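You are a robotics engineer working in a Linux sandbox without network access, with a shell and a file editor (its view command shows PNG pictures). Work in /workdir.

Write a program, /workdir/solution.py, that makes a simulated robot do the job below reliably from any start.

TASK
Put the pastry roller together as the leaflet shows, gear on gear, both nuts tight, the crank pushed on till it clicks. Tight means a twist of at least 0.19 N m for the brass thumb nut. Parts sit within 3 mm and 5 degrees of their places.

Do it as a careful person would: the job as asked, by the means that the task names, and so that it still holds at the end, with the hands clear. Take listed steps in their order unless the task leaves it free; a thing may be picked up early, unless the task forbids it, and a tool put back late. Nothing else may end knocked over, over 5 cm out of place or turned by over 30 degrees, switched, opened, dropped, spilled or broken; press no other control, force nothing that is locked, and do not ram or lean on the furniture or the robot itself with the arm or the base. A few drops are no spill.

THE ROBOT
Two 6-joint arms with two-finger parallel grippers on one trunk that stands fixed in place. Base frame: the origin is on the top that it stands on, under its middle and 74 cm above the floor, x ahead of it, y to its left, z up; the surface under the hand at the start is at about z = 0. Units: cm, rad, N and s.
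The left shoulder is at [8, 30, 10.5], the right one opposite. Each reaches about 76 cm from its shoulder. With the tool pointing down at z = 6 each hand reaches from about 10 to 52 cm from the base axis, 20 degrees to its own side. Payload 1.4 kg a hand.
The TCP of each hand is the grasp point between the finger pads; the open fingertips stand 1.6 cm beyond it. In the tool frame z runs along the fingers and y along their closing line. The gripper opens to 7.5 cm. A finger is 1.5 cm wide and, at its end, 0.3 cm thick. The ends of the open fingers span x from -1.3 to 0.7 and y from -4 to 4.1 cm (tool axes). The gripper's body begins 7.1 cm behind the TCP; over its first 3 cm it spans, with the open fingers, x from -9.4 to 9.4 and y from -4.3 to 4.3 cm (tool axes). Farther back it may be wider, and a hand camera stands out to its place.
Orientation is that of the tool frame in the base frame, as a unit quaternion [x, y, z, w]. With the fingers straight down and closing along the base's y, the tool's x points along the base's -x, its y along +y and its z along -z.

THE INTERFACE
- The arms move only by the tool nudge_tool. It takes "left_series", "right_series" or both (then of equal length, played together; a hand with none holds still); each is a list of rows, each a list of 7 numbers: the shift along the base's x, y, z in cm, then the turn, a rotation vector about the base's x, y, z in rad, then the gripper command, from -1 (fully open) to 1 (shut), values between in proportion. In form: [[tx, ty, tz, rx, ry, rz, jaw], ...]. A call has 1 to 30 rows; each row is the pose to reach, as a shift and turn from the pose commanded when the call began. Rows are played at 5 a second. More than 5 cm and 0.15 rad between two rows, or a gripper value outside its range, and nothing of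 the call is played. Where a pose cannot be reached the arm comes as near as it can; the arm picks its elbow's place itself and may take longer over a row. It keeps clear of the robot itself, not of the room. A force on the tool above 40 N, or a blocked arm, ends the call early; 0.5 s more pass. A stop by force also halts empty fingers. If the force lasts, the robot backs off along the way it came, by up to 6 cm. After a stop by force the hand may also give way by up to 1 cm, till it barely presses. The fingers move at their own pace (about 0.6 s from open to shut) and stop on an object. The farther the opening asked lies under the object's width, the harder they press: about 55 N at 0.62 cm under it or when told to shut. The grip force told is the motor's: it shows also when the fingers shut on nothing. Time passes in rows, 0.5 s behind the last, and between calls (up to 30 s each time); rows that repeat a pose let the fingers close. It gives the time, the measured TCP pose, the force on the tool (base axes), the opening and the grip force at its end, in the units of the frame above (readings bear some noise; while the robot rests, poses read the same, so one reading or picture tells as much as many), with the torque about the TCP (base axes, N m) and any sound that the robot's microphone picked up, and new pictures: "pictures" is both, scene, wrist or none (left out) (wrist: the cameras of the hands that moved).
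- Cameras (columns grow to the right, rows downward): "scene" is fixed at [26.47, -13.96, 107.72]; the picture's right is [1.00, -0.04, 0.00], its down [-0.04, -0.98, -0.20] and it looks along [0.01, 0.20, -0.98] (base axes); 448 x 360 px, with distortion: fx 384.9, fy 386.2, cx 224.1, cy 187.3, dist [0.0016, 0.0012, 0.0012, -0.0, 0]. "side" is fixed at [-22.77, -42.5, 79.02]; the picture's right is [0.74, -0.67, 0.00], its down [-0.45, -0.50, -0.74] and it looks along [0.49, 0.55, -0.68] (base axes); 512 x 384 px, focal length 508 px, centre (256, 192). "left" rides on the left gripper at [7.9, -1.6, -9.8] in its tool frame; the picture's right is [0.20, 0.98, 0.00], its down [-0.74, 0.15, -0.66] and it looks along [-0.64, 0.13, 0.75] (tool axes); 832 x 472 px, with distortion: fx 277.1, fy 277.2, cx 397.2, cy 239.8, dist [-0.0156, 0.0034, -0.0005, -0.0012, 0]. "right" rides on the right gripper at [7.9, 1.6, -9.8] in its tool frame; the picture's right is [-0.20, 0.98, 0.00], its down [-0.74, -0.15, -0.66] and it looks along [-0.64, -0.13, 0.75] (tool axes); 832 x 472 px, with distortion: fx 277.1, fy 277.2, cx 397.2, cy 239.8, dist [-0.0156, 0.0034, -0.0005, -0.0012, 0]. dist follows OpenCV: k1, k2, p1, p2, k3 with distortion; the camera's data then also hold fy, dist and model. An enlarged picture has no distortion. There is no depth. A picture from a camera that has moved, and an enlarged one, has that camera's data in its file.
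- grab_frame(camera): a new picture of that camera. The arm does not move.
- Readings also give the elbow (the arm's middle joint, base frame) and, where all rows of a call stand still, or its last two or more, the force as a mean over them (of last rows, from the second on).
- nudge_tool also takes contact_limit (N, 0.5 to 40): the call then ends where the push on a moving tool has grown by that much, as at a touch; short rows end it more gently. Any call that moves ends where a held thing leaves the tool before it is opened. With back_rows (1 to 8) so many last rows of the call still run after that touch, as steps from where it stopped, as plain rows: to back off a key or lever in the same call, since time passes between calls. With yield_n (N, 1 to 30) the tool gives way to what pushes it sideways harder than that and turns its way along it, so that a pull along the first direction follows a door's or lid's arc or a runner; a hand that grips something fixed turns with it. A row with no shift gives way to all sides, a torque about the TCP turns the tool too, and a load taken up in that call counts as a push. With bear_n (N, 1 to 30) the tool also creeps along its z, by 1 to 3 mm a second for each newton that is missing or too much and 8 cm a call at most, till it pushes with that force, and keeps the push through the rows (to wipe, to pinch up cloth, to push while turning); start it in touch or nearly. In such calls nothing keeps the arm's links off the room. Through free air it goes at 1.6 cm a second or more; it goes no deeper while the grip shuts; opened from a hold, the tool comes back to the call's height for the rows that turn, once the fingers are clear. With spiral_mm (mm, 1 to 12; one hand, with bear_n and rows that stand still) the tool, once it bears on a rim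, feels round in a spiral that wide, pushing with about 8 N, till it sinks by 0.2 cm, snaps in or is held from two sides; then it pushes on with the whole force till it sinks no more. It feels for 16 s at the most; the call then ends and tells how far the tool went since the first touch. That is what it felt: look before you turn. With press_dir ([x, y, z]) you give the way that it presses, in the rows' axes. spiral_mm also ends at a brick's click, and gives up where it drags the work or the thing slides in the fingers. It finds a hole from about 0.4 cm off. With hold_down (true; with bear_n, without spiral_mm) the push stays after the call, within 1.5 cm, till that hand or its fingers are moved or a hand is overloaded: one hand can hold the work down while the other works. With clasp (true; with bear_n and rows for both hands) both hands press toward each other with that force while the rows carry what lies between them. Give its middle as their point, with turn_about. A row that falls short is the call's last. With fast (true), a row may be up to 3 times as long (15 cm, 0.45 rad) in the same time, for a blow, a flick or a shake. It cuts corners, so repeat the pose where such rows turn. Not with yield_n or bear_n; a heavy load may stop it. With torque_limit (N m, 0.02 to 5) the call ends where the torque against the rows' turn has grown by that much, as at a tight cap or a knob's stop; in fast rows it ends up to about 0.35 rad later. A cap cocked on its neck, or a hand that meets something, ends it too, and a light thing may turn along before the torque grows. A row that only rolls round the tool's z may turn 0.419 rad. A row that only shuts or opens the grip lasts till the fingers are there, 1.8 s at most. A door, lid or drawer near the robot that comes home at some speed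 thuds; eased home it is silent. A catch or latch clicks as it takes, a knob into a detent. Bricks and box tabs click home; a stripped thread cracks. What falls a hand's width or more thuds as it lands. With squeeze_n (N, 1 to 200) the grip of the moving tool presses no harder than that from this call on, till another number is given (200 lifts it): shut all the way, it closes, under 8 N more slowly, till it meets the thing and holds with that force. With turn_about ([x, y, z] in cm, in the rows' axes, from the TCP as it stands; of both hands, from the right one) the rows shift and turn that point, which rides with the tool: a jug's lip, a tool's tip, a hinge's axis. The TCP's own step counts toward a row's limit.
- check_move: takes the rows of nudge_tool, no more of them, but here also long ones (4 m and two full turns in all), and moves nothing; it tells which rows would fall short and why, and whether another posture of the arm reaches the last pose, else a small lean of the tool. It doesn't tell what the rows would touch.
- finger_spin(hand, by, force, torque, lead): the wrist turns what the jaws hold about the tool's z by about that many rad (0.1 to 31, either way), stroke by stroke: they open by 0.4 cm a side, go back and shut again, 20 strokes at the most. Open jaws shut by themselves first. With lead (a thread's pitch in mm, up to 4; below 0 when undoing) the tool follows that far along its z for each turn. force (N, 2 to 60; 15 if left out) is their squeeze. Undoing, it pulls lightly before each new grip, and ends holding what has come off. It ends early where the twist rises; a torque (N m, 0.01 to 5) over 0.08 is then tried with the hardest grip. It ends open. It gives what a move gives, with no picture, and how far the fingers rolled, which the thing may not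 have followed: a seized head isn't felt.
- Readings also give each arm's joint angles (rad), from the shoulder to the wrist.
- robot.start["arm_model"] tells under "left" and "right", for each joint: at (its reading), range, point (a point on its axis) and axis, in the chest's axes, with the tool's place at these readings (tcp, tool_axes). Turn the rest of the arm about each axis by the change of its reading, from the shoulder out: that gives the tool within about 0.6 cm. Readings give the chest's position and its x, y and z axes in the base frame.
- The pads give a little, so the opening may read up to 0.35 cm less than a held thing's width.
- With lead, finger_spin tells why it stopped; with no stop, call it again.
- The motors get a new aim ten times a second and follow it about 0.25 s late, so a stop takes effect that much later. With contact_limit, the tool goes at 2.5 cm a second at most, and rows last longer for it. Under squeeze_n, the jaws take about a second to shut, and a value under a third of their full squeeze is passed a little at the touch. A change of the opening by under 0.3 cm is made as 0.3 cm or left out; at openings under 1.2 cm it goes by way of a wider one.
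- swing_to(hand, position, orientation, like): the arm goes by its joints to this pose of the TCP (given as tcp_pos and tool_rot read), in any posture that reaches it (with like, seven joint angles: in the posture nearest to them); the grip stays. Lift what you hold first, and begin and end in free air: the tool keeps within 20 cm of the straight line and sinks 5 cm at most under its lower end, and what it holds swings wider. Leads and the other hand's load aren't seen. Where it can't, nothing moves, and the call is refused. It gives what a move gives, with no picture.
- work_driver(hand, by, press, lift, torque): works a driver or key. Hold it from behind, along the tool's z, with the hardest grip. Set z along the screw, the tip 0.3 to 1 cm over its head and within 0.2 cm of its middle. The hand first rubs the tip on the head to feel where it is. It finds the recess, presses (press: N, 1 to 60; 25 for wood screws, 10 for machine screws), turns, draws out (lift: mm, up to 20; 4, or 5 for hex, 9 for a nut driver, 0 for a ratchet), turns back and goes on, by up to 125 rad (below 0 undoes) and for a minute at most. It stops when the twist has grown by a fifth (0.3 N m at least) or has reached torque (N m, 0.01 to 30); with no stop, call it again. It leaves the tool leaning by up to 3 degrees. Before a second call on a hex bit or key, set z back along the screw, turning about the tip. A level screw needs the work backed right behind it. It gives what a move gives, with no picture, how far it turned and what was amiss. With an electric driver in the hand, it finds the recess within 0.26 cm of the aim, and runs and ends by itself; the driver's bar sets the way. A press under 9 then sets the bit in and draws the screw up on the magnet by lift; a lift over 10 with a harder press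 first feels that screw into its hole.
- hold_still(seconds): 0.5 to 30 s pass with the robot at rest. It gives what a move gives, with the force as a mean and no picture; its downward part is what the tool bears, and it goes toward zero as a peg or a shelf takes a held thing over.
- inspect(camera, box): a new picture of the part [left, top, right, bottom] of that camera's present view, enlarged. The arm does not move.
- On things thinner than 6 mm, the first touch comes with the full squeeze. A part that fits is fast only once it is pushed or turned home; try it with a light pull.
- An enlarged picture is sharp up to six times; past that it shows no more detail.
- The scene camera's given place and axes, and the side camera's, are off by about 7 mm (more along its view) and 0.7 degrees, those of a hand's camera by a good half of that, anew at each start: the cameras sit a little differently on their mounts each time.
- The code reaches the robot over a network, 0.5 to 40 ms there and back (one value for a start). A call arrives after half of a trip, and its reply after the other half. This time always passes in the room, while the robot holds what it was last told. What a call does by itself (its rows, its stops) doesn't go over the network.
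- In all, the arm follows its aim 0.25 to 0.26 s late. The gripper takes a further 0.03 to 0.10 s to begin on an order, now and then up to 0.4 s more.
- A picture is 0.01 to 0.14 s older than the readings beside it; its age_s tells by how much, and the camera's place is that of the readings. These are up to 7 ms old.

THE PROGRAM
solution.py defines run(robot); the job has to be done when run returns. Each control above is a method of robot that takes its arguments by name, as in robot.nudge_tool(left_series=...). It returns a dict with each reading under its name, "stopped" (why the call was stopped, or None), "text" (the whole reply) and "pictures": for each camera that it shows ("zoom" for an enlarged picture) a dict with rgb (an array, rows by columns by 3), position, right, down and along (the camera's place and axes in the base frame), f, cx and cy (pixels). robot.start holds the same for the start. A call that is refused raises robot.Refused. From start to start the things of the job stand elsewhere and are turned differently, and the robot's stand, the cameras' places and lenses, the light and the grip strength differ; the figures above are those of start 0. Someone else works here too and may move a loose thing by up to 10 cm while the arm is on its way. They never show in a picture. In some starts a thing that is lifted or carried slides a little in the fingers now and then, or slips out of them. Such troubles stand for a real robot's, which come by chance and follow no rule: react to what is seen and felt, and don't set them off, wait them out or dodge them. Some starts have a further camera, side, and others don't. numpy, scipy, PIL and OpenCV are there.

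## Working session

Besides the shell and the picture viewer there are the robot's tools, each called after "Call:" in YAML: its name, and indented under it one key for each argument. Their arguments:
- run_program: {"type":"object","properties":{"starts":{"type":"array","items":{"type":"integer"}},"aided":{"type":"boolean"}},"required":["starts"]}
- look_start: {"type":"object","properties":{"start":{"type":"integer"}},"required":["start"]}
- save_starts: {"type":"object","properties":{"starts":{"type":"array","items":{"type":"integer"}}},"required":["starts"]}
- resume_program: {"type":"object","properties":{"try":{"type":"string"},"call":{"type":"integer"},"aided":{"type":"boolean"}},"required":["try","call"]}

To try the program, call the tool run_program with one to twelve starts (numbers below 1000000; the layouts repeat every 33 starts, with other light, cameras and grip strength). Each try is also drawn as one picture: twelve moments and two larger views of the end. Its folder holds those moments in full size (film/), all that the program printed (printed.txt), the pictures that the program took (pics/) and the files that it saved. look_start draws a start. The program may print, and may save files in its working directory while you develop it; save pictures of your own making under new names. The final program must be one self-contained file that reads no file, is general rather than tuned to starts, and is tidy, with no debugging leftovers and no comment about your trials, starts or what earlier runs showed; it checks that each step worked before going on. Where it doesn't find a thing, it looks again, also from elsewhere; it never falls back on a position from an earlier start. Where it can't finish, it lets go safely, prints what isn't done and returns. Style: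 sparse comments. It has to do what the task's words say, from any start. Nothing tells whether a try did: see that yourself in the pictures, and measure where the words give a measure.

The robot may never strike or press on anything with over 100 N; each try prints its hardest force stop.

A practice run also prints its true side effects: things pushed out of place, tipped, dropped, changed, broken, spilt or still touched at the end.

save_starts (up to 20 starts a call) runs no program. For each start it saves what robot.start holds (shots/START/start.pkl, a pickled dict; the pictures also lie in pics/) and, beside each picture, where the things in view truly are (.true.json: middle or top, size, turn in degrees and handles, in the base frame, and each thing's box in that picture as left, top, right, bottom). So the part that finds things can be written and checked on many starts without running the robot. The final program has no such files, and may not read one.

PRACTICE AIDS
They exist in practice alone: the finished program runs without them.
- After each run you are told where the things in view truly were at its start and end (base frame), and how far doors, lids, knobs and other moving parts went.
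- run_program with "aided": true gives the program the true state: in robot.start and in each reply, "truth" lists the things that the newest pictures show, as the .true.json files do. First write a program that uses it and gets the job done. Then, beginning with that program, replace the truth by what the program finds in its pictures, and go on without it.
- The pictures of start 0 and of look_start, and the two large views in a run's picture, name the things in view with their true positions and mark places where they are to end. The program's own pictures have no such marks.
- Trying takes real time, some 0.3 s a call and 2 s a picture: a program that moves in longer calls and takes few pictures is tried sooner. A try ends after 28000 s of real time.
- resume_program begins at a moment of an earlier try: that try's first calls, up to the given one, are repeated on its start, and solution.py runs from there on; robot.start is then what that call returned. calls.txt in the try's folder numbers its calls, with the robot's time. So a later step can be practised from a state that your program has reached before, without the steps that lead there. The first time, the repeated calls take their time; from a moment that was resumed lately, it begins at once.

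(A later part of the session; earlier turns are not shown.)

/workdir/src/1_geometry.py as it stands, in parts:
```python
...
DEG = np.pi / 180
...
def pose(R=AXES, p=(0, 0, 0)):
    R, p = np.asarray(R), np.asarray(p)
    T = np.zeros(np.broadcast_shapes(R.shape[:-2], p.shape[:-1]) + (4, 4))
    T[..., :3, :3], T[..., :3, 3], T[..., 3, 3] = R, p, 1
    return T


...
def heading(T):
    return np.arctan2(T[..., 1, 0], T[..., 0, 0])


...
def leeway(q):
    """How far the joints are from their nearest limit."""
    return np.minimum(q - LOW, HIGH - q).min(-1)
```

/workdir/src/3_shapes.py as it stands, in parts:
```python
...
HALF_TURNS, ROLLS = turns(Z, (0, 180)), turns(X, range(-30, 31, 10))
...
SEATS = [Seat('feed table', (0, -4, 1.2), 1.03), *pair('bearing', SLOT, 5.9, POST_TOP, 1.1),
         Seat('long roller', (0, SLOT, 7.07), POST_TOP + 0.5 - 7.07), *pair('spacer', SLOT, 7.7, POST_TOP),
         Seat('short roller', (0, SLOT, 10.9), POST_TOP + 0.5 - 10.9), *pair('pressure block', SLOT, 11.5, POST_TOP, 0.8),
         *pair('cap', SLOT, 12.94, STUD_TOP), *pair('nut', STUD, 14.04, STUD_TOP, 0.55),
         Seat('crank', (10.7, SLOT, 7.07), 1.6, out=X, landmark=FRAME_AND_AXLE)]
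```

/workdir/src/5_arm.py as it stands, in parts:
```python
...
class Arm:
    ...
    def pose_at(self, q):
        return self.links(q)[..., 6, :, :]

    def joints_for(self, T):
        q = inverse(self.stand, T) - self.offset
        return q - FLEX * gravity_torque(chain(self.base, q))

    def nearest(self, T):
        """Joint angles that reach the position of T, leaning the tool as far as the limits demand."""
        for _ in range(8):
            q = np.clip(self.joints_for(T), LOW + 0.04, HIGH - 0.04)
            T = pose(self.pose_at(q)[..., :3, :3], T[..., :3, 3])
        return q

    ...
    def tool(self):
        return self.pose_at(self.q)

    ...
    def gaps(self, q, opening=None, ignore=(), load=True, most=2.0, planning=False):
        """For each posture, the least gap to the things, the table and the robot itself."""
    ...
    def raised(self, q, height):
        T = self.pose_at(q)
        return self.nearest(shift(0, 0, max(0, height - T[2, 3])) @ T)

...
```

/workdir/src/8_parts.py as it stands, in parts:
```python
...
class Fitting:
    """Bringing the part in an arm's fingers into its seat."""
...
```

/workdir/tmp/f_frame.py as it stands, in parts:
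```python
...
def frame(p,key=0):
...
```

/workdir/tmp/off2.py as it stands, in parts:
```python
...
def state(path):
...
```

```bash
cd /workdir && cat src/8_parts.py src/9_fasten.py
```

```text
# ---------------------------------------------------------- choosing grips

def ease(arm, part, tools, away, spare):
    """How freely the hand, open by spare cm, gets to each tool pose from a shift away; -inf where it can't."""
    shape, tools = tools.shape[:-2], tools.reshape(-1, 4, 4)
    _, firsts, copies = np.unique(tools.round(2) + 0.0, axis=0, return_index=True, return_inverse=True)
    q = arm.joints_for(np.array([np.eye(4), shift(away)])[:, None] @ tools[firsts])
    slack, gaps = leeway(q).min(0), np.ones(len(firsts))
    for postures in q:
        good = (slack > 0.07) & (gaps > 0.08)
        if good.any():
            gaps[good] = np.minimum(gaps[good], arm.gaps(postures[good], part.kind.width + spare, [part], False, 0.7, True))
    scores = 2 * np.minimum(slack, 0.25) + 0.5 * np.minimum(gaps, 0.6) + np.abs(tools[firsts, 2, 2])
    return np.where((slack > 0.07) & (gaps > 0.08), scores, -np.inf)[copies].reshape(shape)


def lying_ease(cell, part, poses):
    """By pose, then arm and grip."""
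    return np.hstack([ease(arm, part, poses[:, None] @ part.kind.grips, 4 * Z, 1.5) for arm in cell.arms])


def seat_ease(cell, part, seat):
    """By twin, then arm and grip; less where the camera would not see the seat's mouth."""
    S, out = cell.frame.pose @ seat.pose, cell.frame.pose[:3, :3] @ seat.out
    tools, mouth, scores = S @ part.kind.twins[:, None] @ part.kind.grips, S[:3, 3] + (seat.depth + 0.4) * out, []
    for arm in cell.arms:
        eyes = (tools @ arm.mount)[..., :3, 3] + seat.depth * out
        blind = np.any([model.hides(apply(inv(T), mouth[None])[0], apply(inv(T), eyes), 0.25)
                        for model, T in cell.things([part])], 0)
        away = (seat.depth - seat.release + 0.5) * out
        scores.append(ease(arm, part, shift(seat.release * out) @ tools, away, 0.7) - 1.5 * blind)
    return np.hstack(scores)


def free_spots(cell, part, count):
    """Poses in which a part can be laid in a tray or on the table between the trays, and a bonus for room."""
    random, (right, left) = np.random.default_rng(0), sorted(tray.centre[1] for tray in cell.trays)
    poses = flat(*random.uniform((10, right - 12, 0), (45, left + 12, 2 * np.pi), (6000, 3)).T)
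    poses = poses @ np.array(part.kind.rests)[random.integers(len(part.kind.rests), size=len(poses))]
    points = apply(poses, thinned(part.model.points, 150))
    in_tray = np.any([tray.covers(points, -1.8).all(1) for tray in cell.trays], 0)
    on_table = ~np.any([tray.covers(points, 1.5).any(1) for tray in cell.trays], 0)
    on_table &= (poses[:, 1, 3] > right) & (poses[:, 1, 3] < left)
    poses[on_table, 2, 3] -= TRAY_FLOOR
    poses = poses[in_tray | on_table][:6 * count]
    room = clearance([(part.model, poses)], cell.things([part, *cell.trays]), 3, floor=False)
    return poses[room > 1.2][:count], 0.2 * room[room > 1.2][:count, None]


def plan(cell, seat):
    """A part for a seat, the arm and grip, and either its twin in the seat or a spot from which it can get there."""
    parts = [part for part in cell.parts if part.kind is seat.kind and part.seat is None]
    taking = np.vstack([lying_ease(cell, part, part.pose[None]) for part in parts])
    part = parts[taking.max(1).argmax()]
    seating = seat_ease(cell, part, seat)
    worth, spot = seating.max(0), None
    if not np.isfinite(taking + worth).any():
        spots, bonus = free_spots(cell, part, 200)
        laying = lying_ease(cell, part, spots) + bonus
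        for _ in range(3):
            onward = (laying + (laying + worth).max(1, keepdims=True)) / 3
            worth = onward.max(0)
            if np.isfinite(taking + worth).any():
                spot = spots[onward[:, np.argmax(taking.max(0) + worth)].argmax()]
                break
        else:
            raise Failed(f'no hand can bring the {part.kind.name} to its place')
    best = np.argmax(taking.max(0) + worth)
    arm, grip = divmod(best, len(part.kind.grips))
    twin = part.kind.twins[seating[:, best].argmax()]
    return parts[taking[:, best].argmax()], cell.arms[arm], part.kind.grips[grip], twin, spot


# ------------------------------------------------------- taking and laying

def see_held(cell, arm, picture, doubt):
    """Finds how the part sits in the fingers: about as thought, or slid."""
    part, expected, M = arm.held, arm.tool @ arm.grip, inv(arm.grip)
    picture.blockers, best = cell.things(), 0.0
    for slide, swing in ((doubt, 15 * doubt), (0.5, 8), (0.9, 30)):
        spread = spread_of((slide, 0.05, slide), np.array([0.8, swing, 0.8]) * DEG, M[:3, 3] + M[:3, 2], M[:3, :3])
        T = capture([picture], part.model, expected, spread, 0.3, 400) if slide > doubt else expected
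        T, _, found = fit([picture], part.model, T, spread, max(0.1, 1.5 * doubt), expected)
        say('see_held', slide, round(found, 2), twist(inv(expected) @ T) * [1, 1, 1, 57, 57, 57])
        if found > 1.15 * best:
            best, part.pose = found, T
        if slide > doubt and best > 0.35:
            break
    if best < 0.2:
        raise Failed(f'the {part.kind.name} cannot be made out in the fingers')
    arm.grip = inv(arm.tool) @ part.pose


def pick(cell, arm, part, grip):
    cell.other(arm).park()
    arm.width, arm.trim = min(7.5, part.kind.width + 1.5), np.zeros(6)
    arm.travel(arm.nearest(shift(0, 0, 4) @ part.pose @ grip))
    part.lost = True
    if not cell.confirm(part, [arm.look(part.points, 1.5)]):
        raise Failed(f'the {part.kind.name} is not where it was')
    arm.reach(part.pose @ grip, 0.15)
    if norm(arm.miss()) > 0.6:
        raise Failed(f'the hand did not get down to the {part.kind.name}')
    arm.jaws(0)
    say('gripped', arm.opening, arm.miss())
    if abs(arm.opening + 0.1 - part.kind.width) > 0.3:
        arm.jaws(part.kind.width + 1.5)
        raise Failed(f'the fingers did not close on the {part.kind.name}')
    arm.held, arm.grip, arm.hold_width, arm.trim = part, inv(arm.tool) @ part.pose, arm.opening, np.zeros(6)
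    arm.grip[1, 3] -= (arm.grip @ grip)[1, 3]
    part.lost = False
    see_held(cell, arm, arm.look(part.points, 0.8), 0.15)
    arm.line(shift(0, 0, 4) @ arm.tool)


def let_go(arm, spare, away):
    arm.release()
    arm.jaws(arm.hold_width + 0.08 + spare)
    arm.trim = np.zeros(6)
    arm.line(shift(away) @ arm.pose_at(arm.goal), 1.2)


def lay_down(cell, arm, spot):
    part = arm.held
    arm.travel(arm.nearest(shift(0, 0, 4) @ spot @ inv(arm.grip)), settle=True)
    arm.learn(0.8)
    see_held(cell, arm, arm.look(apply(arm.tool @ arm.grip, part.model.points), 1.5), 0.1)
    arm.line(shift(0, 0, -0.2) @ spot @ inv(arm.grip), 0.6, settle=True)
    say('laid', arm.miss())
    let_go(arm, 1.5, 5 * Z)
    part.pose = spot


def put_aside(cell, arm):
    spots, bonus = free_spots(cell, arm.held, 400)
    scores = ease(arm, arm.held, spots @ inv(arm.grip), 4 * Z, 1.5) + bonus[:, 0]
    if not np.isfinite(scores).any():
        raise Failed(f'there is no place to lay the {arm.held.kind.name}')
    lay_down(cell, arm, spots[scores.argmax()])


def fetch(cell, seat):
    """Takes a part for a seat in a grip that fits there, laying it down for a new grip if need be."""
    for _ in range(5):
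        part, arm, grip, twin, spot = plan(cell, seat)
        say('FETCH', part.kind.name, arm.side, grip[:3, 3], grip[:3, 2], rotvec(twin[:3, :3]) / DEG, spot is not None and (spot[:2, 3], heading(spot) / DEG))
        pick(cell, arm, part, grip)
        if spot is None:
            return Fitting(cell, arm, seat, twin)
        lay_down(cell, arm, spot)
    raise Failed(f'the {seat.kind.name} could not be taken')


# ------------------------------------------------------------ fitting parts

def gauge(cell, arm, part, seat, beside):
    """How far a part stands out of its seat, seen against a thing beside it; None if it is not there."""
    picture = arm.look(apply(cell.frame.pose @ seat.pose, part.model.points), 4)
    picture.blockers = cell.things([beside])
    centre = (inv(beside.pose) @ cell.frame.pose @ seat.pose)[:3, 3]
    B = fit([picture], beside.model, beside.pose, spread_of(0.25, (0.3 * DEG, 0.3 * DEG, DEG), centre), 0.35)[0]
    picture.blockers = [(model, B @ inv(beside.pose) @ T) for model, T in cell.things([part])]
    poses = B @ inv(beside.pose) @ cell.frame.pose @ seat.pose @ part.kind.twins
    home = poses[merit([picture], part.model, poses, 0.4).argmax()]
    spread = spread_of(0.06 + 0.4 * seat.out, (2 + 3 * seat.out) * DEG)
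    starts = home, capture([picture], part.model, home, spread, 0.25, 200)
    T, _, found = max((fit([picture], part.model, T, spread, 0.15, home) for T in starts), key=lambda result: result[2])
    say('gauge', part.kind.name, round(found, 2), twist(inv(home) @ T) * [1, 1, 1, 57, 57, 57], (inv(beside.pose) @ B @ shift(centre))[:3, 3] - centre)
    return (inv(home) @ T)[:3, 3] @ seat.out if found > 0.3 else None


class Fitting:
    """Bringing the part in an arm's fingers into its seat."""

    def __init__(self, cell, arm, seat, twin):
        self.cell, self.arm, self.seat, self.twin, self.part = cell, arm, seat, twin, arm.held

    @property
    def place(self):
        return self.cell.frame.pose @ self.seat.pose

    @property
    def outward(self):
        return self.place[:3, :3] @ self.seat.out

    def tool(self, out):
        """The tool pose that holds the part so many cm out of its seat."""
        return self.place @ shift(np.multiply.outer(out, self.seat.out)) @ self.twin @ inv(self.arm.grip)

    def offset(self):
        return (inv(self.place) @ self.arm.tool @ self.arm.grip)[:3, 3]

    def out(self):
        return self.offset() @ self.seat.out

    def push(self, force):
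        """What to add to the aims to push the part inward."""
        return self.arm.yielding(self.arm.goal, self.place[:3, 3], -force * self.outward)

    def see(self, doubt):
        """Measures the held part and the frame about its seat in one picture."""
        cell, arm, seat, part = self.cell, self.arm, self.seat, self.part
        mouth = shift((seat.depth - 1) * self.outward) @ self.place
        picture = arm.look(np.vstack(apply(np.array([mouth, arm.tool @ arm.grip]), part.model.points)), 1 + 12 * doubt)
        see_held(cell, arm, picture, 0.03 + doubt / 6)
        picture.blockers = cell.things([cell.frame]) + [(part.model, part.pose)]
        spread = spread_of((doubt, doubt, 0.1), np.array([0.25, 0.25, 4 * doubt]) * DEG,
                           (inv(cell.frame.pose) @ mouth)[:3, 3])
        T, _, found = fit([picture], seat.landmark, cell.frame.pose, spread, 1.5 * doubt)
        say('see_frame', round(found, 2), twist(inv(self.place) @ T @ seat.pose) * [1, 1, 1, 57, 57, 57])
        if found > 0.25:
            cell.place_frame(T)
        return found > 0.25

    def lowest(self):
        """How deep the fingers can go with the part and still open."""
        outs = np.linspace(0, self.seat.release + 0.7 * (self.seat.release > 0), 10)
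        q = self.arm.joints_for(self.tool(outs))
        gaps = np.where(leeway(q) > 0, self.arm.gaps(q, self.part.kind.width + 0.7, load=False), -1)
        say('lowest', gaps, leeway(q).min())
        if gaps.max() < -0.15:
            raise Failed(f'the {self.part.kind.name} sits badly in the fingers')
        return outs[np.argmax(gaps >= min(0.15, gaps.max()))]

    def enter(self):
        """Lines the part up by sight and brings it into the mouth of its seat, feeling round for it if need be."""
        arm, depth = self.arm, self.seat.depth
        arm.travel(arm.nearest(self.tool(depth + self.seat.wait)), settle=True)
        arm.learn(0.8)
        if not self.see(0.4):
            raise Failed('the frame is not where it was')
        for _ in range(3):
            self.lowest()
            arm.reach(self.tool(depth + 0.35), 0.3)
            self.see(0.08)
            if norm(np.cross(self.offset(), self.seat.out)) > 0.04:
                arm.reach(self.tool(depth + 0.3))
            say('before', self.offset())
            arm.line(self.tool(depth - 0.8), 0.3)
            for radius in (0.1, 0.2, 0.3, 0.45, 0):
                say('after', self.offset())
                if self.out() < depth - 0.45:
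                    return
                circle = shift(radius * spokes(self.outward, 12)) @ self.tool(depth - 0.6)
                arm.play(arm.nearest(circle), self.push(4 * (self.seat.out is not Z)))
            arm.line(self.tool(depth + 0.6))
            self.see(0.2)
        raise Failed(f'the {self.part.kind.name} did not go in')

    def lower(self):
        """Slides the part down its seat as far as the fingers can follow."""
        lowest = self.lowest()
        self.arm.line(self.tool(lowest - 0.2), 0.7)
        for force in (0, 5, 10, None):
            say('seated', lowest, self.offset(), self.arm.reading['force'])
            if self.out() < lowest + 0.25:
                return
            if force is None:
                self.arm.line(self.tool(self.seat.depth + 1), 0.7)
                raise Failed(f'the {self.part.kind.name} stuck on its way in')
            self.arm.play(self.arm.goal, self.push(force), settle=True)

    def leave(self, spare, height):
        let_go(self.arm, spare, height * Z)
        self.part.seat = self.seat.pose @ self.twin
        self.cell.place_frame(self.cell.frame.pose)

    def check(self, allowed=0.3):
        """Sees that the part is home: looks again if in doubt, and presses it down if it stands proud."""
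        cell, arm, part = self.cell, self.arm, self.part
        for attempt in range(5):
            out = gauge(cell, arm, part, self.seat, cell.frame)
            if out is not None and out < allowed:
                return
            if out is not None and attempt % 2 and self.seat.out is Z:
                arm.width = part.kind.width - 0.9
                above = self.tool(self.seat.depth + 3)
                arm.travel(arm.nearest(above))
                arm.line(self.tool(self.seat.release), settle=True)
                arm.line(above)
            else:
                arm.face(thinned(part.points, 20), 12, 24, 0.3)
        part.seat, part.lost = None, True
        raise Failed(f'the {part.kind.name} is not in its place')

    def set_in(self):
        self.enter()
        self.lower()
        self.leave(0.7, max(2.5, self.seat.depth - self.out() + 2))
        self.check()


# ----------------------------------------------------------- nuts and crank

NUT_HOLD = shift(0, 0, 0.25) @ KINDS['nut'].grips[0]
SEATED_TWIST, TIGHT_TWIST = 0.17, 0.45  # N m as read, with the wrist's own friction


def swing(arm, T):
    """The yaws of the longest clockwise stroke about a nut's seat."""
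    yaws = np.arange(360, -360, -4) * DEG
    good = leeway(arm.joints_for(T @ turn(Z, yaws) @ NUT_HOLD)) > 0.05
    runs = [list(run) for reached, run in itertools.groupby(range(len(yaws)), good.__getitem__) if reached]
    run = max(runs, key=len, default=[])
    if len(run) < 10:
        raise Failed('the hand cannot turn the nut')
    return np.linspace(yaws[run[0]], yaws[run[-1]], len(run) // 5 + 2)


def draw_tight(arm, T, yaws):
    """Turns a seated nut with the full grip until the twist is well over what is asked."""
    arm.jaws(0)
    yaw, felt = yaws[0], [0, 0]
    while yaw > yaws[-1] + 0.2:
        yaw -= np.clip(0.5 * (TIGHT_TWIST - felt[-1]), 0.03, 0.2)
        arm.play(arm.nearest(T @ turn(Z, yaw) @ NUT_HOLD), lead=False)
        felt.append(arm.reading['wrist_torque'][2])
        say('tight', (yaws[0] - yaw) / DEG, arm.reading['wrist_torque'], arm.opening)
        if np.mean(felt[-2:]) > TIGHT_TWIST:
            return True
    return False


def screw_on(fitting):
    """Sets a nut on its stud, runs it down with a grip that slips when it seats, and draws it tight."""
    cell, seat, nut = fitting.cell, fitting.seat, fitting.part
    fitting.enter()
    fitting.arm.line(fitting.tool(seat.release - 0.3), 0.5)
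    say('on stud', fitting.offset())
    fitting.leave(1.1, 2.5)
    fitting.check(seat.depth)
    T, width, arm = fitting.place, nut.kind.width, fitting.arm
    cap = min((part for part in cell.parts if part.kind.name == 'cap'), key=lambda part: norm(part.centre - T[:3, 3]))
    yaws = swing(arm, T)
    back, forth = (arm.nearest(T @ shift(0, 0, z) @ turn(Z, yaws) @ NUT_HOLD) for z in (0, -0.15))
    arm.width = width + 1.1
    arm.travel(arm.nearest(shift(0, 0, 2.5) @ arm.pose_at(back[0])))
    arm.line(arm.pose_at(back[0]), settle=True)
    arm.learn(0.8)
    felt, tight = 0, False
    for _ in range(45):
        if felt < SEATED_TWIST:
            arm.width = width - 0.35
            arm.play([arm.goal, *forth[1:]], fast=True)
            felt = arm.reading['wrist_torque'][2]
            say('stroke', arm.reading['wrist_torque'], arm.reading['finger_force'], arm.opening, arm.miss(), (arm.goal - arm.q)[5])
        elif (gauge(cell, arm, nut, seat, cap) or 0) > 0.3:
            felt = 0
        elif tight := draw_tight(arm, T, yaws):
            break
        arm.width = width + 1.1
        arm.play([arm.goal, *back[np.argmin(norm(back - arm.goal))::-1]], fast=True)
    arm.jaws(width + 1.1)
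    arm.line(shift(0, 0, 3) @ arm.tool)
    if not tight:
        raise Failed('the nut did not get tight')


def push_on(fitting):
    """Pushes the crank along its axle, harder step by step, until it clicks."""
    arm, cell = fitting.arm, fitting.cell
    fitting.enter()
    cell.sounds = ''
    arm.line(fitting.tool(0), 0.3)
    for force in range(4, 37, 4):
        arm.play([arm.goal] * 2, fitting.push(force), lead=False)
        say('push', force, fitting.offset(), arm.reading['force'], arm.opening)
        clicked = 'snap' in cell.sounds or 'click' in cell.sounds
        if clicked or fitting.out() < -2.5:
            break
    arm.play([arm.goal] * 2)
    if not clicked:
        arm.line(fitting.tool(fitting.seat.depth + 1), 0.5)
        raise Failed('the crank did not click')
    fitting.leave(1.2, 4)
    fitting.check(0.45)


# ------------------------------------------------------------------ the job

def recover(cell):
    """Frees the hands after a mishap and finds out anew where things are."""
    for arm in cell.arms:
        arm.forget_aim()
        if not arm.held:
            arm.jaws(max(arm.width, 2))
        if arm.tool[2, 3] < 20:
            arm.line(shift(0, 0, min(10, 21 - arm.tool[2, 3])) @ arm.tool, 1.5)
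    cell.find_frame()
    for arm in cell.arms:
        if arm.held:
            put_aside(cell, arm)
    for part in [part for part in cell.parts if part.lost]:
        cell.find_again(part)


def mount(cell, seat):
    finish = {'nut': screw_on, 'crank': push_on}.get(seat.kind.name, Fitting.set_in)
    for attempt in range(6):
        try:
            if attempt:
                recover(cell)
            return finish(fetch(cell, seat))
        except Failed as trouble:
            print(f'Mishap: {trouble}.')
    raise Failed(f'the {seat.kind.name} could not be mounted')


def run(robot):
    cell, left = Cell(robot), list(SEATS)
    try:
        cell.survey()
        move_frame(cell)
        while left:
            mount(cell, left[0])
            left.pop(0)
        print('The pastry roller is put together.')
    except Failed as trouble:
        print(f'Stopped: {trouble}. Not done: {", ".join(seat.kind.name for seat in left)}.')
    for arm in cell.arms:
        try:
            if arm.held:
                put_aside(cell, arm)
            arm.park()
        except Failed as trouble:
            print(f'The {arm.side} hand stays where it is: {trouble}.')
```

```bash
cd /workdir && for f in tmp/dev_base.py tmp/x1.py tmp/dev_run.py tmp/off2.py tmp/lib.py tmp/v.py tmp/sub.py tmp/lay2.py tmp/t9.py; do echo "=== $f"; cat $f; done; ls runs | tail -30; ls runs/028_start3; df -h /workdir | tail -1
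```

```text
=== tmp/dev_base.py


# ---- development only
import pickle, time, os, traceback
np.set_printoptions(precision=2, suppress=True, linewidth=200)
NAMES={'brass bearing':'bearing','spacer block':'spacer','pressure block':'pressure block','long-axle roller':'long roller','short-axle roller':'short roller','feed table':'feed table','cheek cap':'cap','crank':'crank','brass thumb nut':'nut','dough roller frame':'frame'}
LOG = {'calls': 0, 'time': 0.0, 'pics': [], 'truth': None}
_call, _look = Cell.call, Arm.look
def call(self, name, **kw):
    r = _call(self, name, **kw); LOG['calls'] += 1; before = LOG['time']; LOG['time'] = r.get('time', LOG['time'])
    if name == 'nudge_tool':
        n = len(kw.get('left_series') or kw.get('right_series'))
        extra = [l for l in r['text'].split('\n') if l.strip() and not l.startswith(('left_', 'right_', 'time:', 'chest', 'truth'))]
        extra = [l for l in extra if 'joints allow' not in l]; keys = {k: r[k] for k in r if not k.startswith(('left', 'right', 'chest')) and k not in ('stopped', 'text', 'time', 'truth', 'pictures')}
        if LOG['time'] - before < n * .2 + .35 or extra or keys: say('  note', n, round(LOG['time'] - before, 2), extra, keys)
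    for k, p in (r.get('pictures') or {}).items(): LOG['last'] = p
    if r.get('truth'): LOG['truth'] = r['truth']
    if r.get('stopped') or 'ound' in str(r.get('text'))and 'sound' in str(r.get('text')).lower(): say('  !', name, r.get('stopped'), [l for l in r['text'].split('\n') if 'sound' in l.lower()])
    return r
def look(self, *a, **k):
    p = _look(self, *a, **k); n = len(LOG['pics']); LOG['pics'].append(n); p.number = LOG['calls']
    os.makedirs('shots', exist_ok=True)
    d = dict(LOG['last']); d['rgb'] = cv2.imencode('.png', np.asarray(d['rgb'], np.uint8))[1]
    pickle.dump(dict(data=d, side=self.side, q=self.q, opening=self.opening, camera=self.camera, tool=self.tool, white=self.white, truth=LOG['last'] and LOG['truth'],
        held=self.held and (self.held.kind.name, self.grip), things=[(t.kind.name, t.pose) for t in [self.cell.frame] + self.cell.parts if t and t is not self.held]), open('shots/%04d.pkl' % LOG['calls'], 'wb'))
    return p
Cell.call, Arm.look = call, look
T0 = time.time()
def say(*a): print('[%d %.0fs %.0f]' % (LOG['calls'], LOG['time'], time.time() - T0), *a, flush=True)
def save(c, name=''):
    th = lambda t: {**{k: v for k, v in t.__dict__.items() if k not in ('kind', 'model')}, 'kind': t.kind.name}
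    keep = 'errors goal aim lead trim width grip hold_width white given_mount used lens base'.split()
    st = dict(frame=th(c.frame), trays=[th(t) for t in c.trays], parts=[th(t) for t in c.parts], calls=LOG['calls'],
              arms=[{**{k: getattr(a, k) for k in keep}, 'q': a.q, 'opening': a.opening, 'held': a.held and c.parts.index(a.held)} for a in c.arms])
    pickle.dump(st, open('state_%d.pkl' % LOG['calls'], 'wb')); say('saved', name)
def restore(robot, path):
    st = pickle.load(open(path, 'rb')); now = robot.start
    class Fake: start = pickle.load(open('/workdir/shots/0/start.pkl', 'rb'))
    c = Cell(Fake); c.robot = robot; c.fixtures = [TRUNK, FAR_SIDE]; LOG['calls'] = st['calls']
    def th(d):
        t = Thing(KINDS[d['kind']], d['pose']); t.__dict__.update({k: v for k, v in d.items() if k != 'kind'}); return t
    c.frame, c.trays, c.parts = th(st['frame']), [th(d) for d in st['trays']], [th(d) for d in st['parts']]
    for a, d in zip(c.arms, st['arms']):
        a.__dict__.update(d); a.calibrate(a.errors); a.held = None if d['held'] is None else c.parts[d['held']]
        a.housing = camera_model(a.given_mount); a.finger_sighting = True
    return c

def truth(c, *names):
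    t = c.call('grab_frame', camera='scene').get('truth') or []
    t = t if isinstance(t, list) else t['things']
    F = [x for x in t if 'frame' in x['name']]
    if F:
        F = flat(*F[0]['centre'][:2], F[0]['yaw'] * DEG)
        print('   TRUE', '; '.join(f"{x['name'][-9:]} {apply(inv(F), np.array([x['centre']]))[0].round(1)} {x.get('foot_top_z')} t{x.get('tilt')}" for x in t if x['name'] in NAMES and np.all(np.abs(apply(inv(F), np.array([x['centre']]))[0][:2]) < (20, 8)) and 'frame' not in x['name']))
=== tmp/x1.py

_mount, _recover, _move_frame = mount, recover, move_frame
def truth_all(c):
    t = c.call('grab_frame', camera='scene').get('truth') or []
    t = t if isinstance(t, list) else t['things']
    print('   ALL', '; '.join(f"{x['name'][-9:]} {x['centre']} y{x['yaw']:.0f} t{x.get('tilt')}" for x in t if x['name'] in NAMES))
def move_frame(cell):
    say('survey', [len(a.sightings) for a in cell.arms], cell.frame.pose[:2, 3], round(heading(cell.frame.pose) / DEG, 1)); save(cell, 'survey')
    _move_frame(cell)
def mount(cell, seat):
    save(cell, 'SEAT %d' % SEATS.index(seat))
    _mount(cell, seat)
def recover(cell):
    truth_all(cell); save(cell, 'mishap'); _recover(cell)
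=== tmp/dev_run.py

def run(robot):
    c = Cell(robot); t0 = time.process_time()
    try:
        c.survey()
    except Failed as e:
        print('FAILED', e)
    save(c); print('\n' * 1500); say('cpu', time.process_time() - t0, [len(a.sightings) for a in c.arms])
=== tmp/off2.py
exec(open('/workdir/tmp/lib.py').read())
class Fake: start = pickle.load(open('/workdir/shots/0/start.pkl', 'rb'))
def state(path):
    st = pickle.load(open(path, 'rb'))
    c = Cell(Fake); c.fixtures = [TRUNK, FAR_SIDE]
    def th(d):
        t = Thing(KINDS[d['kind']], d['pose']); t.__dict__.update({k: v for k, v in d.items() if k != 'kind'}); return t
    c.frame, c.trays, c.parts = th(st['frame']), [th(d) for d in st['trays']], [th(d) for d in st['parts']]
    for a, d in zip(c.arms, st['arms']):
        a.__dict__.update(d); a.calibrate(a.errors); a.held = None if d['held'] is None else c.parts[d['held']]
        a.housing = camera_model(a.given_mount)
    return c
def shot(path, c=None):
    s = pickle.load(open(path, 'rb')); d = dict(s['data']); d['rgb'] = cv2.imdecode(d['rgb'], -1)
    p = Picture(d, s['camera'], [(fingers_model(round(s['opening'], 1)), s['tool']), (PALM, s['tool'])], s['white']); p.s = s; p.q = s['q']
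    if c: p.arm = c.arms[s['side'] == 'right']; p.arm.update(p)
    return p
def laststate(run): return sorted(glob.glob(f'/workdir/runs/{run}/state_*.pkl'), key=lambda f: int(f.split('_')[-1][:-4]))
=== tmp/lib.py
import pickle,sys,os,time,glob
for f in sorted(glob.glob('/workdir/src/[1-9]*.py')): exec(compile(open(f).read(),f,'exec'))
np.set_printoptions(precision=3,suppress=True,linewidth=200)
Model.halo=getattr(Model,'halo',.05)
def draw(p,items,k=1,im=None,gamma=.75):
    if im is None: im=cv2.resize((255*np.clip(p.rgb/230,0,1)**gamma).astype(np.uint8),None,fx=k,fy=k,interpolation=cv2.INTER_CUBIC if k>1 else cv2.INTER_AREA)
    for n,(m,T) in enumerate(items):
        P,t=p.visible(m,T)
        for e in(-.25,0,.25):
            for u,v in p.project(apply(inv(p.camera)@T,P+e*m.spacing*t))*k:
                if 0<=u<im.shape[1]-1 and 0<=v<im.shape[0]-1: im[int(v),int(u)]=[(255,0,255),(0,80,255)][n%2 if len(items)==2 else 0]
    return im
def sheet(ims,cols,name='/workdir/tmp/a.png',w=None):
    if w: ims=[cv2.resize(i,(w,int(i.shape[0]*w/i.shape[1])),interpolation=cv2.INTER_AREA) for i in ims]
    h=max(i.shape[0] for i in ims);w=max(i.shape[1] for i in ims)
    ims=[np.pad(i,((0,h-i.shape[0]),(0,w-i.shape[1]),(0,0))) for i in ims];ims+=[ims[0]*0]*(-len(ims)%cols)
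    cv2.imwrite(name,np.vstack([np.hstack(ims[k:k+cols]) for k in range(0,len(ims),cols)])[...,::-1])
def bundle(views,build,par,free,reaches,prior=.3):
    """views: dicts(pics,T,spread[,prior]); build(par,view)->Model"""
    par0=dict(par);nv=len(views)
    for reach in reaches:
        rows=[];cache={}
        for vi,v in enumerate(views):
            v.setdefault('prior',v['T'].copy())
            for p in v['pics']:
                key=getattr(p,'key',0)
                if key not in cache: cache[key]=(build(par,key),[build({**par,k:par[k]+1e-6},key) for k in free])
                m,ms=cache[key];T=v['T'];eye=(inv(T)@p.camera)[:3,3]
                e=edge_equations(p,m,T,reach)
                if e is None: continue
                allp,_=outline(m.edges,eye);P,_=p.visible(m,T)
                from scipy.spatial import cKDTree
                D=[]
                for m2 in ms:
                    q,_=outline(m2.edges,eye);d,i=cKDTree(q).query(P);dp=(q[i]-P)/1e-6;dp[d>1e-4]=0;D.append(np.sum(dp*e[0][:,:3],1))
                J=np.zeros((len(P),6*nv+len(free)));J[:,6*vi:6*vi+6]=e[0]
                if free: J[:,6*nv:]=np.array(D).T
                rows.append((J,e[1],e[2]))
        J,r,c=map(np.concatenate,zip(*rows));B=np.zeros((J.shape[1],)*2);off=np.zeros(J.shape[1])
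        for vi,v in enumerate(views): B[6*vi:6*vi+6,6*vi:6*vi+6]=np.linalg.inv(v['spread']);off[6*vi:6*vi+6]=twist(inv(v['prior'])@v['T'])
        for j,k in enumerate(free): B[6*nv+j,6*nv+j]=1/prior**2;off[6*nv+j]=par[k]-par0[k]
        x=np.zeros(len(off))
        for width in(6,4,3,2,2,2):
            w=c/(1+((r-J@x)/width)**2)**2;H=J.T*w@J+B;x=np.linalg.solve(H,J.T*w@r-B@off)
        for vi,v in enumerate(views): v['T']=v['T']@untwist(x[6*vi:6*vi+6])
        for j,k in enumerate(free): par[k]+=x[6*nv+j]
    sd=np.sqrt(np.diag(np.linalg.inv(H)))[6*nv:]
    print('med',np.median(np.abs(r[c>0])).round(2),'found',(w.sum()/c.sum()).round(2),' '.join(f'{k}={par[k]:.3f}±{s:.3f}' for k,s in zip(free,sd)))
def say(*a): print(*a)
=== tmp/v.py
exec(open('/workdir/tmp/off2.py').read())
run=sys.argv[1];ims=[]
for n in sys.argv[3:]:
    p=shot('/workdir/runs/%s/shots/%04d.pkl'%(run,int(n)));s=p.s
    items=[(KINDS[k].model,T) for k,T in s['things']]
    if s['held']: items.append((KINDS[s['held'][0]].model,s['tool']@s['held'][1]))
    k=int(sys.argv[2].split('x')[0])/p.size[0];im=None
    for it in items if 'n' not in sys.argv[2] else []:
        p.blockers=[o for o in items if o is not it];im=draw(p,[it],k,im)
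    ims.append(draw(p,[],k,im))
sheet(ims,int(sys.argv[2].split('x')[1][0]))
=== tmp/sub.py
def sub(f,*pairs):
    s=open(f).read()
    for a,b in zip(pairs[::2],pairs[1::2]):
        assert a in s,(f,a); s=s.replace(a,b)
    open(f,'w').write(s)
def cut(f,a,b,new):
    s=open(f).read();i=s.index(a);j=s.index(b,i) if b else len(s);open(f,'w').write(s[:i]+new+s[j:])
=== tmp/lay2.py
exec(open('/workdir/tmp/lay.py').read())
def things(s):
    t=sum([json.load(open(f))['things'] for f in glob.glob(f'/workdir/shots/{s}/pics/*.true.json')],[]);o=[]
    for x in t:
        if not any(y['name']==x['name'] and y['centre']==x['centre'] for y in o): o.append(x)
    return o
NM={'brass bearing':('bearing',0),'spacer block':('spacer',0),'pressure block':('pressure block',0),'long-axle roller':('long roller',90),'short-axle roller':('short roller',90),'feed table':('feed table',0),'cheek cap':('cap',0),'crank':('crank',-90),'brass thumb nut':('nut',0)}
def mk(x):
    n,o=NM[x['name']];k=KINDS[n];T=flat(0,0,(x['yaw']+o)*DEG)@k.rests[0]
    T[:2,3]=np.array(x['centre'][:2])-T[:2,:3]@k.model.centre;return Thing(k,T)
def fill(c,s):
    d,dy=layout(c,s);c.parts=[mk(x) for x in things(s) if x['name'] in NM];miss=[]
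    for x in things(0):
        if x['name'] in NM:
            p=mk(x);two=p.kind.name in TRAYS['narrow tray']
            if two: p.pose=c.trays[1].pose@inv(flat(34.5,37,0))@p.pose if abs(wrap(heading(c.trays[1].pose)))<1 else c.trays[1].pose@inv(flat(34.5,37,np.pi))@p.pose
            else: p.pose=shift(0,dy,0)@p.pose
            same=[q for q in c.parts if q.kind is p.kind]
            if len(same)<1+two and not any(norm(q.centre-p.centre)<2.5 for q in same): c.parts.append(p);miss.append(p.kind.name[:4])
    return miss
=== tmp/t9.py
exec(open('/workdir/tmp/off2.py').read()); exec(open('/workdir/tmp/lay2.py').read())
say=lambda *a:0
c=state(laststate('026_start0')[0])
for a in c.arms: a.held=None;a.calibrate(np.zeros(18));a.q=a.goal=a.parked.copy()
for s in range(int(sys.argv[1]),33,2):
    t0=time.time();miss=fill(c,s)
    r=[] if handy(c,c.frame.pose,5) else frame_route(c)
    if r: c.frame.pose=r[-1][1]
    for _ in range(50):
        e=np.random.normal(size=3)*[1,1,5*DEG]*float(sys.argv[2]);T=flat(*(c.frame.pose[:2,3]+e[:2]),heading(c.frame.pose)+e[2],FEET)
        if handy(c,T,5) and clearance([(FRAME,T[None])],c.things([c.frame]),2,False)[0]>.3: break
    c.frame.pose=T
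    out=''
    for seat in SEATS:
        try:
            for n in range(5):
                part,arm,grip,twin,spot=plan(c,seat)
                out+=arm.side[0]
                if spot is None: break
                part.pose=spot
            if seat.kind.name=='nut': y=swing(arm,c.frame.pose@seat.pose);out+='%d'%((y[0]-y[-1])/DEG)
        except Failed as e:
            out+='FAIL';part=[p for p in c.parts if p.kind is seat.kind and p.seat is None][0];twin=np.eye(4)
        part.seat=seat.pose@twin;c.place_frame(c.frame.pose);out+=' '
    print(s,c.frame.pose[:2,3].round(),round(heading(c.frame.pose)/DEG),len(r),out,len(miss),round(time.time()-t0),flush=True)
013_start0
013_start29
014_start0
015_start0
016_start0
017_start0
018_start0
019_start0
020_start0
021_start0
022_start0
023_start0
024_start0
025_start0
026_start0
027_start1
027_start22
027_start5
028_start10
028_start11
028_start12
028_start13
028_start14
028_start15
028_start2
028_start29
028_start3
028_start4
028_start7
028_start8
calls.txt
film
film.png
pics
printed.txt
shots
solution.py
state_70.pkl
/dev/vda        252G  3.5G   78G   5% /
```

```bash
cd /workdir && grep -n "Mishap\|FETCH\|saved\|Stopped\|stays" runs/027_start1/printed.txt | head -50; grep -n "Mishap\|FETCH\|saved\|Stopped\|stays" runs/027_start5/printed.txt | head -40; ls runs/027_start1 runs/027_start5
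```

```text
16:[66 223s 221] saved survey
24:[129 332s 379] saved SEAT 0
25:[129 332s 379] FETCH feed table right [-0.17  0.    7.28] [ 0.17  0.   -0.98] [0. 0. 0.] False
27:Mishap: the feed table is not where it was.
29:[133 342s 389] saved mishap
34:[148 386s 427] FETCH feed table right [ 2.67 -0.    7.28] [-0.17  0.   -0.98] [  0.   0. 180.] False
42:Mishap: there is no free way.
44:[157 405s 448] saved mishap
50:[169 444s 504] FETCH feed table right [ 0.17 -0.    7.28] [-0.17  0.   -0.98] [  0.   0. 180.] False
55:Mishap: the hand did not get down to the feed table.
57:[176 460s 519] saved mishap
60:[188 494s 550] FETCH feed table right [-0.17  0.    7.28] [ 0.17  0.   -0.98] [0. 0. 0.] False
67:Mishap: there is no free way.
69:[196 512s 570] saved mishap
75:[209 558s 633] FETCH feed table left [ 0.17 -0.    7.28] [-0.17  0.   -0.98] [  0.   0. 180.] False
77:Mishap: the feed table is not where it was.
79:[214 569s 644] saved mishap
82:[226 606s 677] FETCH feed table right [-0.17  0.    7.28] [ 0.17  0.   -0.98] [0. 0. 0.] False
89:Mishap: there is no free way.
90:Stopped: the feed table could not be mounted. Not done: feed table, bearing, bearing, long roller, spacer, spacer, short roller, pressure block, pressure block, cap, cap, nut, nut, crank.
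16:[74 252s 250] saved survey
24:[90 290s 291] saved SEAT 0
25:[90 290s 291] FETCH feed table right [ 0.17 -0.    7.28] [-0.17  0.   -0.98] [  0.   0. 180.] False
27:Mishap: the feed table is not where it was.
29:[93 293s 294] saved mishap
36:[107 328s 327] FETCH feed table right [ 0.17 -0.    7.28] [-0.17  0.   -0.98] [  0.   0. 180.] False
38:Mishap: the feed table is not where it was.
40:[110 336s 334] saved mishap
45:[121 363s 359] FETCH feed table right [ 0.17 -0.    7.28] [-0.17  0.   -0.98] [  0.   0. 180.] False
47:Mishap: the feed table is not where it was.
49:[124 367s 363] saved mishap
53:[134 390s 384] FETCH feed table right [ 0.17 -0.    7.28] [-0.17  0.   -0.98] [  0.   0. 180.] False
55:Mishap: the feed table is not where it was.
57:[137 395s 389] saved mishap
61:[148 421s 416] FETCH feed table right [ 0.17 -0.    7.28] [-0.17  0.   -0.98] [  0.   0. 180.] False
66:Mishap: the fingers did not close on the feed table.
68:[156 441s 432] saved mishap
73:[167 466s 456] FETCH feed table right [ 0.17 -0.    7.28] [-0.17  0.   -0.98] [  0.   0. 180.] False
78:Mishap: the fingers did not close on the feed table.
79:Stopped: the feed table could not be mounted. Not done: feed table, bearing, bearing, long roller, spacer, spacer, short roller, pressure block, pressure block, cap, cap, nut, nut, crank.
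80:The right hand stays where it is: there is no free way.
runs/027_start1:
calls.txt
film
film.png
pics
printed.txt
shots
solution.py
state_129.pkl
state_133.pkl
state_157.pkl
state_176.pkl
state_196.pkl
state_214.pkl
state_66.pkl

runs/027_start5:
calls.txt
film
film.png
pics
printed.txt
shots
solution.py
state_110.pkl
state_124.pkl
state_137.pkl
state_156.pkl
state_74.pkl
state_90.pkl
state_93.pkl
```

```bash
cd /workdir && cat > tmp/e1.py <<'EOF'
exec(open('/workdir/tmp/off2.py').read())
c=state('runs/027_start1/state_157.pkl')
arm=c.arms[1];seat=SEATS[0]
print(arm.goal,arm.q,arm.tool[:3,3],c.frame.pose[:3,3],heading(c.frame.pose)/DEG, c.arms[0].q)
for tw in HALF_TURNS:
    f=Fitting(c,arm,seat,tw)
    T=f.tool(seat.depth+seat.wait);q=arm.nearest(T)
    print(q,leeway(arm.joints_for(T)),T[:3,3],arm.gaps(q[None]), arm.gaps(q[None],load=False))
    for h in (5,8,12,16,21,25,29):
        r=arm.raised(q,h);print(h,r,arm.pose_at(r)[:3,3],arm.pose_at(r)[:3,2],arm.gaps(r[None]),arm.gaps(r[None],load=False))
print('start')
q=arm.goal
print(arm.gaps(q[None]))
for h in (12,16,21,25,29):
    r=arm.raised(q,h);print(h,r,arm.pose_at(r)[:3,3],arm.pose_at(r)[:3,2],arm.gaps(r[None]),arm.gaps(r[None],load=False))
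EOF
OMP_NUM_THREADS=1 python tmp/e1.py
```

```text
[ 0.335  0.392 -0.197  1.319 -0.144  1.163] [ 0.334  0.391 -0.161  1.29  -0.144  1.157] [ 39.866 -16.259  10.52 ] [22.413  3.552  0.3  ] 19.39867042089866 [ 1.012 -0.308 -0.05   1.341 -0.003  0.013]
[ 1.026  0.408 -0.222  1.49   0.134 -1.984] -0.4466064629792208 [26.206  0.637 11.334] [1.23] [2.]
5 [ 1.026  0.408 -0.222  1.49   0.134 -1.984] [26.204  0.634 11.336] [-0.145 -0.047 -0.988] [1.233] [2.]
8 [ 1.026  0.408 -0.222  1.49   0.134 -1.984] [26.204  0.634 11.336] [-0.145 -0.047 -0.988] [1.233] [2.]
12 [ 1.026  0.389 -0.221  1.488  0.134 -1.984] [26.204  0.634 12.001] [-0.135 -0.03  -0.99 ] [1.719] [2.]
16 [ 1.024  0.233 -0.163  1.413  0.133 -1.986] [26.204  0.634 16.001] [-0.049  0.117 -0.992] [1.529] [2.]
21 [ 1.022  0.011 -0.037  1.238  0.133 -1.988] [26.204  0.634 21.   ] [ 0.085  0.343 -0.936] [1.29] [2.]
25 [ 1.021 -0.344  0.373  0.718  0.133 -1.989] [26.204  0.634 24.999] [ 0.277  0.674 -0.685] [2.] [2.]
29 [ 1.019 -0.341  0.245  0.793  0.133 -1.991] [26.204  0.634 29.   ] [ 0.295  0.701 -0.649] [2.] [2.]
[ 1.025  0.206  0.044  1.17  -0.069  0.674] 0.366319926125954 [21.277 -1.079 11.334] [1.507] [2.]
5 [ 1.025  0.206  0.043  1.171 -0.069  0.674] [21.274 -1.083 11.335] [ 0.158  0.069 -0.985] [1.504] [2.]
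8 [ 1.025  0.206  0.043  1.171 -0.069  0.674] [21.274 -1.083 11.335] [ 0.158  0.069 -0.985] [1.504] [2.]
12 [ 1.025  0.206  0.017  1.197 -0.069  0.674] [21.274 -1.083 12.   ] [ 0.158  0.069 -0.985] [1.695] [2.]
16 [ 1.023  0.219 -0.158  1.359 -0.069  0.672] [21.274 -1.083 16.001] [ 0.158  0.069 -0.985] [1.998] [2.]
21 [ 1.021  0.189 -0.322  1.468 -0.069  0.67 ] [21.274 -1.083 21.001] [ 0.2    0.141 -0.97 ] [1.959] [2.]
25 [ 1.019  0.027 -0.265  1.349 -0.069  0.668] [21.274 -1.083 25.001] [ 0.307  0.321 -0.896] [2.] [2.]
29 [ 1.017 -0.368  0.151  0.839 -0.068  0.666] [21.275 -1.082 29.   ] [ 0.493  0.64  -0.589] [2.] [2.]
start
[2.]
12 [ 0.335  0.394 -0.223  1.343 -0.144  1.163] [ 40.036 -16.14   12.001] [ 0.106 -0.138 -0.985] [2.] [2.]
16 [ 0.335  0.4   -0.392  1.488 -0.144  1.163] [ 40.036 -16.14   16.001] [ 0.123 -0.131 -0.984] [2.] [2.]
21 [ 0.334  0.177 -0.27   1.326 -0.144  1.162] [ 40.036 -16.14   21.001] [ 0.36  -0.045 -0.932] [2.] [2.]
25 [ 0.334 -0.233  0.202  0.775 -0.144  1.161] [ 40.037 -16.14   25.   ] [ 0.736  0.093 -0.671] [2.] [2.]
29 [ 0.333 -0.224  0.062  0.857 -0.144  1.161] [ 40.037 -16.14   29.   ] [ 0.765  0.103 -0.635] [2.] [2.]
```

```bash
cd /workdir && for s in 3 12 13 14; do ls runs/028_start$s/shots | tr '\n' ' '; echo; grep found runs/028_start$s/printed.txt; done; cat tmp/t8.py | head -40
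```

```text
0006.pkl 0008.pkl 0010.pkl 0013.pkl 0016.pkl 0018.pkl 0020.pkl 0023.pkl 0027.pkl 0030.pkl 0033.pkl 0036.pkl 0038.pkl 0042.pkl 0044.pkl 0047.pkl 0050.pkl 0053.pkl 0055.pkl 0058.pkl 0062.pkl 0064.pkl 0068.pkl 0070.pkl 
[64 219s 231] found nut [35.82 31.6   1.09] 1.153137694996192 0.3985853424084401
[64 219s 235] found nut [42.37 31.7   1.3 ] 1.1280910521951897 0.404729873455702
[64 219s 240] found cap [39.09 38.63  1.03] 0.9967254125373876 0.5327914487784691
[64 219s 244] found cap [39.14 44.39  0.84] 0.9501272391180988 0.5610066216023225
[64 219s 248] found pressure block [28.59 31.07  0.9 ] 0.7882132899646747 0.49288097041195866
[64 219s 251] found pressure block [21.62 30.94  0.9 ] 0.7388330487847465 0.6169057380991186
[64 219s 255] found spacer [28.41 37.57  2.32] 0.8099183936510681 0.40162605371070426
[64 219s 260] found spacer [21.58 37.43  2.37] 0.7788069361407628 0.4955291965333263
[64 219s 264] found bearing [21.45 43.85  1.41] 0.6069977742123754 0.5249373699921545
[64 219s 269] found bearing [28.27 43.99  1.35] 0.4593085542859701 0.4306234414623802
[70 251s 310] found short roller [ 28.64 -20.34   1.95] 0.8406529416589297 0.2874344630130672
[70 251s 312] found short roller [ 21.34 -21.39   1.94] 0.8128923130238666 0.2717618335704367
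[70 251s 313] found crank [ 39.08 -27.42   1.29] 0.7022884675804264 0.3602056351639085
[70 251s 314] found feed table [ 17.36 -23.77   2.98] 0.7924349321186915 0.27445623644756856
0006.pkl 0008.pkl 0010.pkl 0013.pkl 0016.pkl 0018.pkl 0020.pkl 0023.pkl 0027.pkl 0030.pkl 0033.pkl 0035.pkl 0038.pkl 0040.pkl 0044.pkl 0048.pkl 0050.pkl 0052.pkl 0055.pkl 0059.pkl 0061.pkl 0065.pkl 0067.pkl 
[61 201s 204] found nut [37.11  1.02  1.18] 1.066236975054612 0.5862696464263882
[61 201s 208] found nut [43.54  1.52  1.12] 1.0392589780982213 0.4753519656826105
[61 201s 213] found cap [40.03  7.95  0.74] 1.0351443943647356 0.4807845996272871
[61 201s 217] found cap [39.56 13.75  0.65] 0.9903709843458056 0.39999396618885746
[61 201s 221] found pressure block [23.23 -0.55  1.14] 0.9159618584400486 0.8368705224256061
[61 201s 226] found pressure block [29.99  0.    1.11] 0.9137925438025375 0.7368488361395447
[61 201s 236] found spacer [22.72  5.81  2.29] 0.937072903329962 0.7132709801801538
[61 201s 242] found spacer [29.47  6.37  2.28] 0.8867970575824792 0.5825690171234464
[61 201s 246] found bearing [22.17 12.18  1.25] 0.7476567460952269 0.6602780483850803
[61 201s 250] found bearing [28.93 12.73  1.23] 0.6640679221199286 0.5686843169565755
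[67 233s 299] found short roller [ 24.02 -46.59   1.95] 0.8064759475991217 0.3783702524607316
[67 233s 304] found short roller [ 31.07 -46.44   1.93] 0.8037800157437174 0.3999139434505446
[67 233s 307] found crank [ 41.09 -54.98   1.27] 0.7349502138673742 0.5445359939727789
[67 233s 310] found feed table [ 20.59 -43.37   4.15] 0.8975917070136621 0.12746018361176864
0006.pkl 0008.pkl 0010.pkl 0013.pkl 0016.pkl 0018.pkl 0020.pkl 0023.pkl 0027.pkl 0031.pkl 0035.pkl 0037.pkl 0042.pkl 0045.pkl 0048.pkl 0051.pkl 0054.pkl 0057.pkl 0060.pkl 0062.pkl 0066.pkl 0068.pkl 
[62 207s 211] found nut [44.02 29.88  0.47] 1.0480771543749292 0.33529970079446764
[62 207s 213] found nut [37.12 30.11  0.72] 1.034628958306503 0.32534165667888837
[62 207s 219] found cap [40.77 36.84  0.58] 0.9302435727909412 0.5717171181477784
[62 207s 224] found cap [40.88 42.64  0.69] 0.8778509398713331 0.5943493801658469
[62 207s 227] found pressure block [22.82 30.17  0.82] 0.7156872555910981 0.4265185728664232
[62 207s 231] found pressure block [29.75 29.93  0.74] 0.6701767245015549 0.46699802200903145
[62 207s 239] found spacer [30.41 36.57  1.34] 0.8297926096224328 0.24919095185075973
[62 207s 248] found spacer [22.99 36.55  2.21] 0.649786063445901 0.42938320685164866
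[62 207s 256] found bearing [30.09 42.8   1.06] 0.6913811500814845 0.5204191127827619
[62 207s 262] found bearing [23.23 43.03  1.09] 0.6903981307026995 0.4920894772961108
[68 239s 312] found short roller [ 22.1  -18.08   2.06] 0.8567487225924223 0.4694753544882048
[68 239s 317] found short roller [ 28.96 -19.4    2.09] 0.8114083152490758 0.4354273998155375
[68 239s 320] found crank [ 36.97 -29.75   1.23] 0.7630393522297921 0.5821457407889232
[68 239s 324] found feed table [ 40.56 -15.21   3.98] 0.8728635153747281 0.35720566314039714
0006.pkl 0008.pkl 0010.pkl 0013.pkl 0016.pkl 0018.pkl 0020.pkl 0023.pkl 0027.pkl 0029.pkl 0032.pkl 0034.pkl 0037.pkl 0042.pkl 0045.pkl 0047.pkl 0050.pkl 0052.pkl 0055.pkl 0060.pkl 0062.pkl 0066.pkl 0068.pkl 
[62 206s 211] found nut [37.19 29.82  1.16] 1.119570780791447 0.6547499542011054
[62 206s 214] found nut [43.66 29.45  1.19] 1.1010481767641425 0.6044738064577985
[62 206s 218] found cap [41.12 36.41  0.87] 0.9901703865823104 0.5812430344087713
[62 206s 222] found cap [41.44 42.18  0.92] 0.9352860468721559 0.6189796049350396
[62 206s 227] found pressure block [29.97 29.83  1.07] 0.7426447810090114 0.6559377032739409
[62 206s 231] found pressure block [23.19 30.22  1.06] 0.7157999421371926 0.5773394926234836
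[62 206s 239] found spacer [30.34 36.21  2.31] 0.8223485469711025 0.6004585497809224
[62 206s 244] found spacer [23.57 36.63  2.3 ] 0.7182866199486242 0.5429510324685876
[62 206s 249] found bearing [30.73 42.61  1.3 ] 0.5911371105217454 0.5392631722647364
[62 206s 253] found bearing [23.94 43.02  1.3 ] 0.5685516574688096 0.5796315741449158
[68 235s 296] found short roller [ 29.5  -19.33   2.3 ] 0.8033519894270547 0.27117611898190264
[68 235s 300] found short roller [ 22.62 -18.92   2.26] 0.7978825543632867 0.36805677687433663
[68 235s 304] found crank [ 39.05 -28.57   1.38] 0.8126790530216915 0.45792133390233963
[68 235s 308] found feed table [ 45.94 -16.46   3.98] 0.8931148902894763 0.33979458702294474
exec(open('/workdir/tmp/off2.py').read())
K=KINDS['feed table']
for run,st,ns,tr in (('027_start5',74,(72,74),(42.6,-45.7,-86)),('027_start1',66,(64,66),(41.5,-18.1,-48))):
    c=state(f'runs/{run}/state_{st}.pkl'); c.parts=[q for q in c.parts if q.kind is not K]
    P=[shot(f'runs/{run}/shots/%04d.pkl'%n,c) for n in ns]
    T=flat(tr[0],tr[1],tr[2]*DEG,.4); sp=lying(T,.8,.1,.15,.005)
    T,_,f=fit(P,K.model,capture(P,K.model,T,sp,.6,200),sp,.3)
    print('true',T[:3,3],f,[merit(P,K.model,T[None],b,n)[0].round(2) for b,n in ((.72,40),(.48,160),(.3,300))],[evidence(p,K.model,T[None],.3,300)[:,0] for p in P])
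    region=around(c.trays[1].points,0);print(region)
    for p in P:
        px=p.project(apply(inv(p.camera)@T,np.array([[0,0,7.5]])))[:,None]; print(p.sample('steel',0,px),p.sample('rgb',0,px))
    for t in locate(P,K,region,8,[c.frame]+c.parts):
        print(t.pose[:3,3],round(t.score,2),round(fit(P,K.model,t.pose,sp,.2)[2],2),clearance([(K.model,t.pose[None])],c.things(c.trays),2,False))
```

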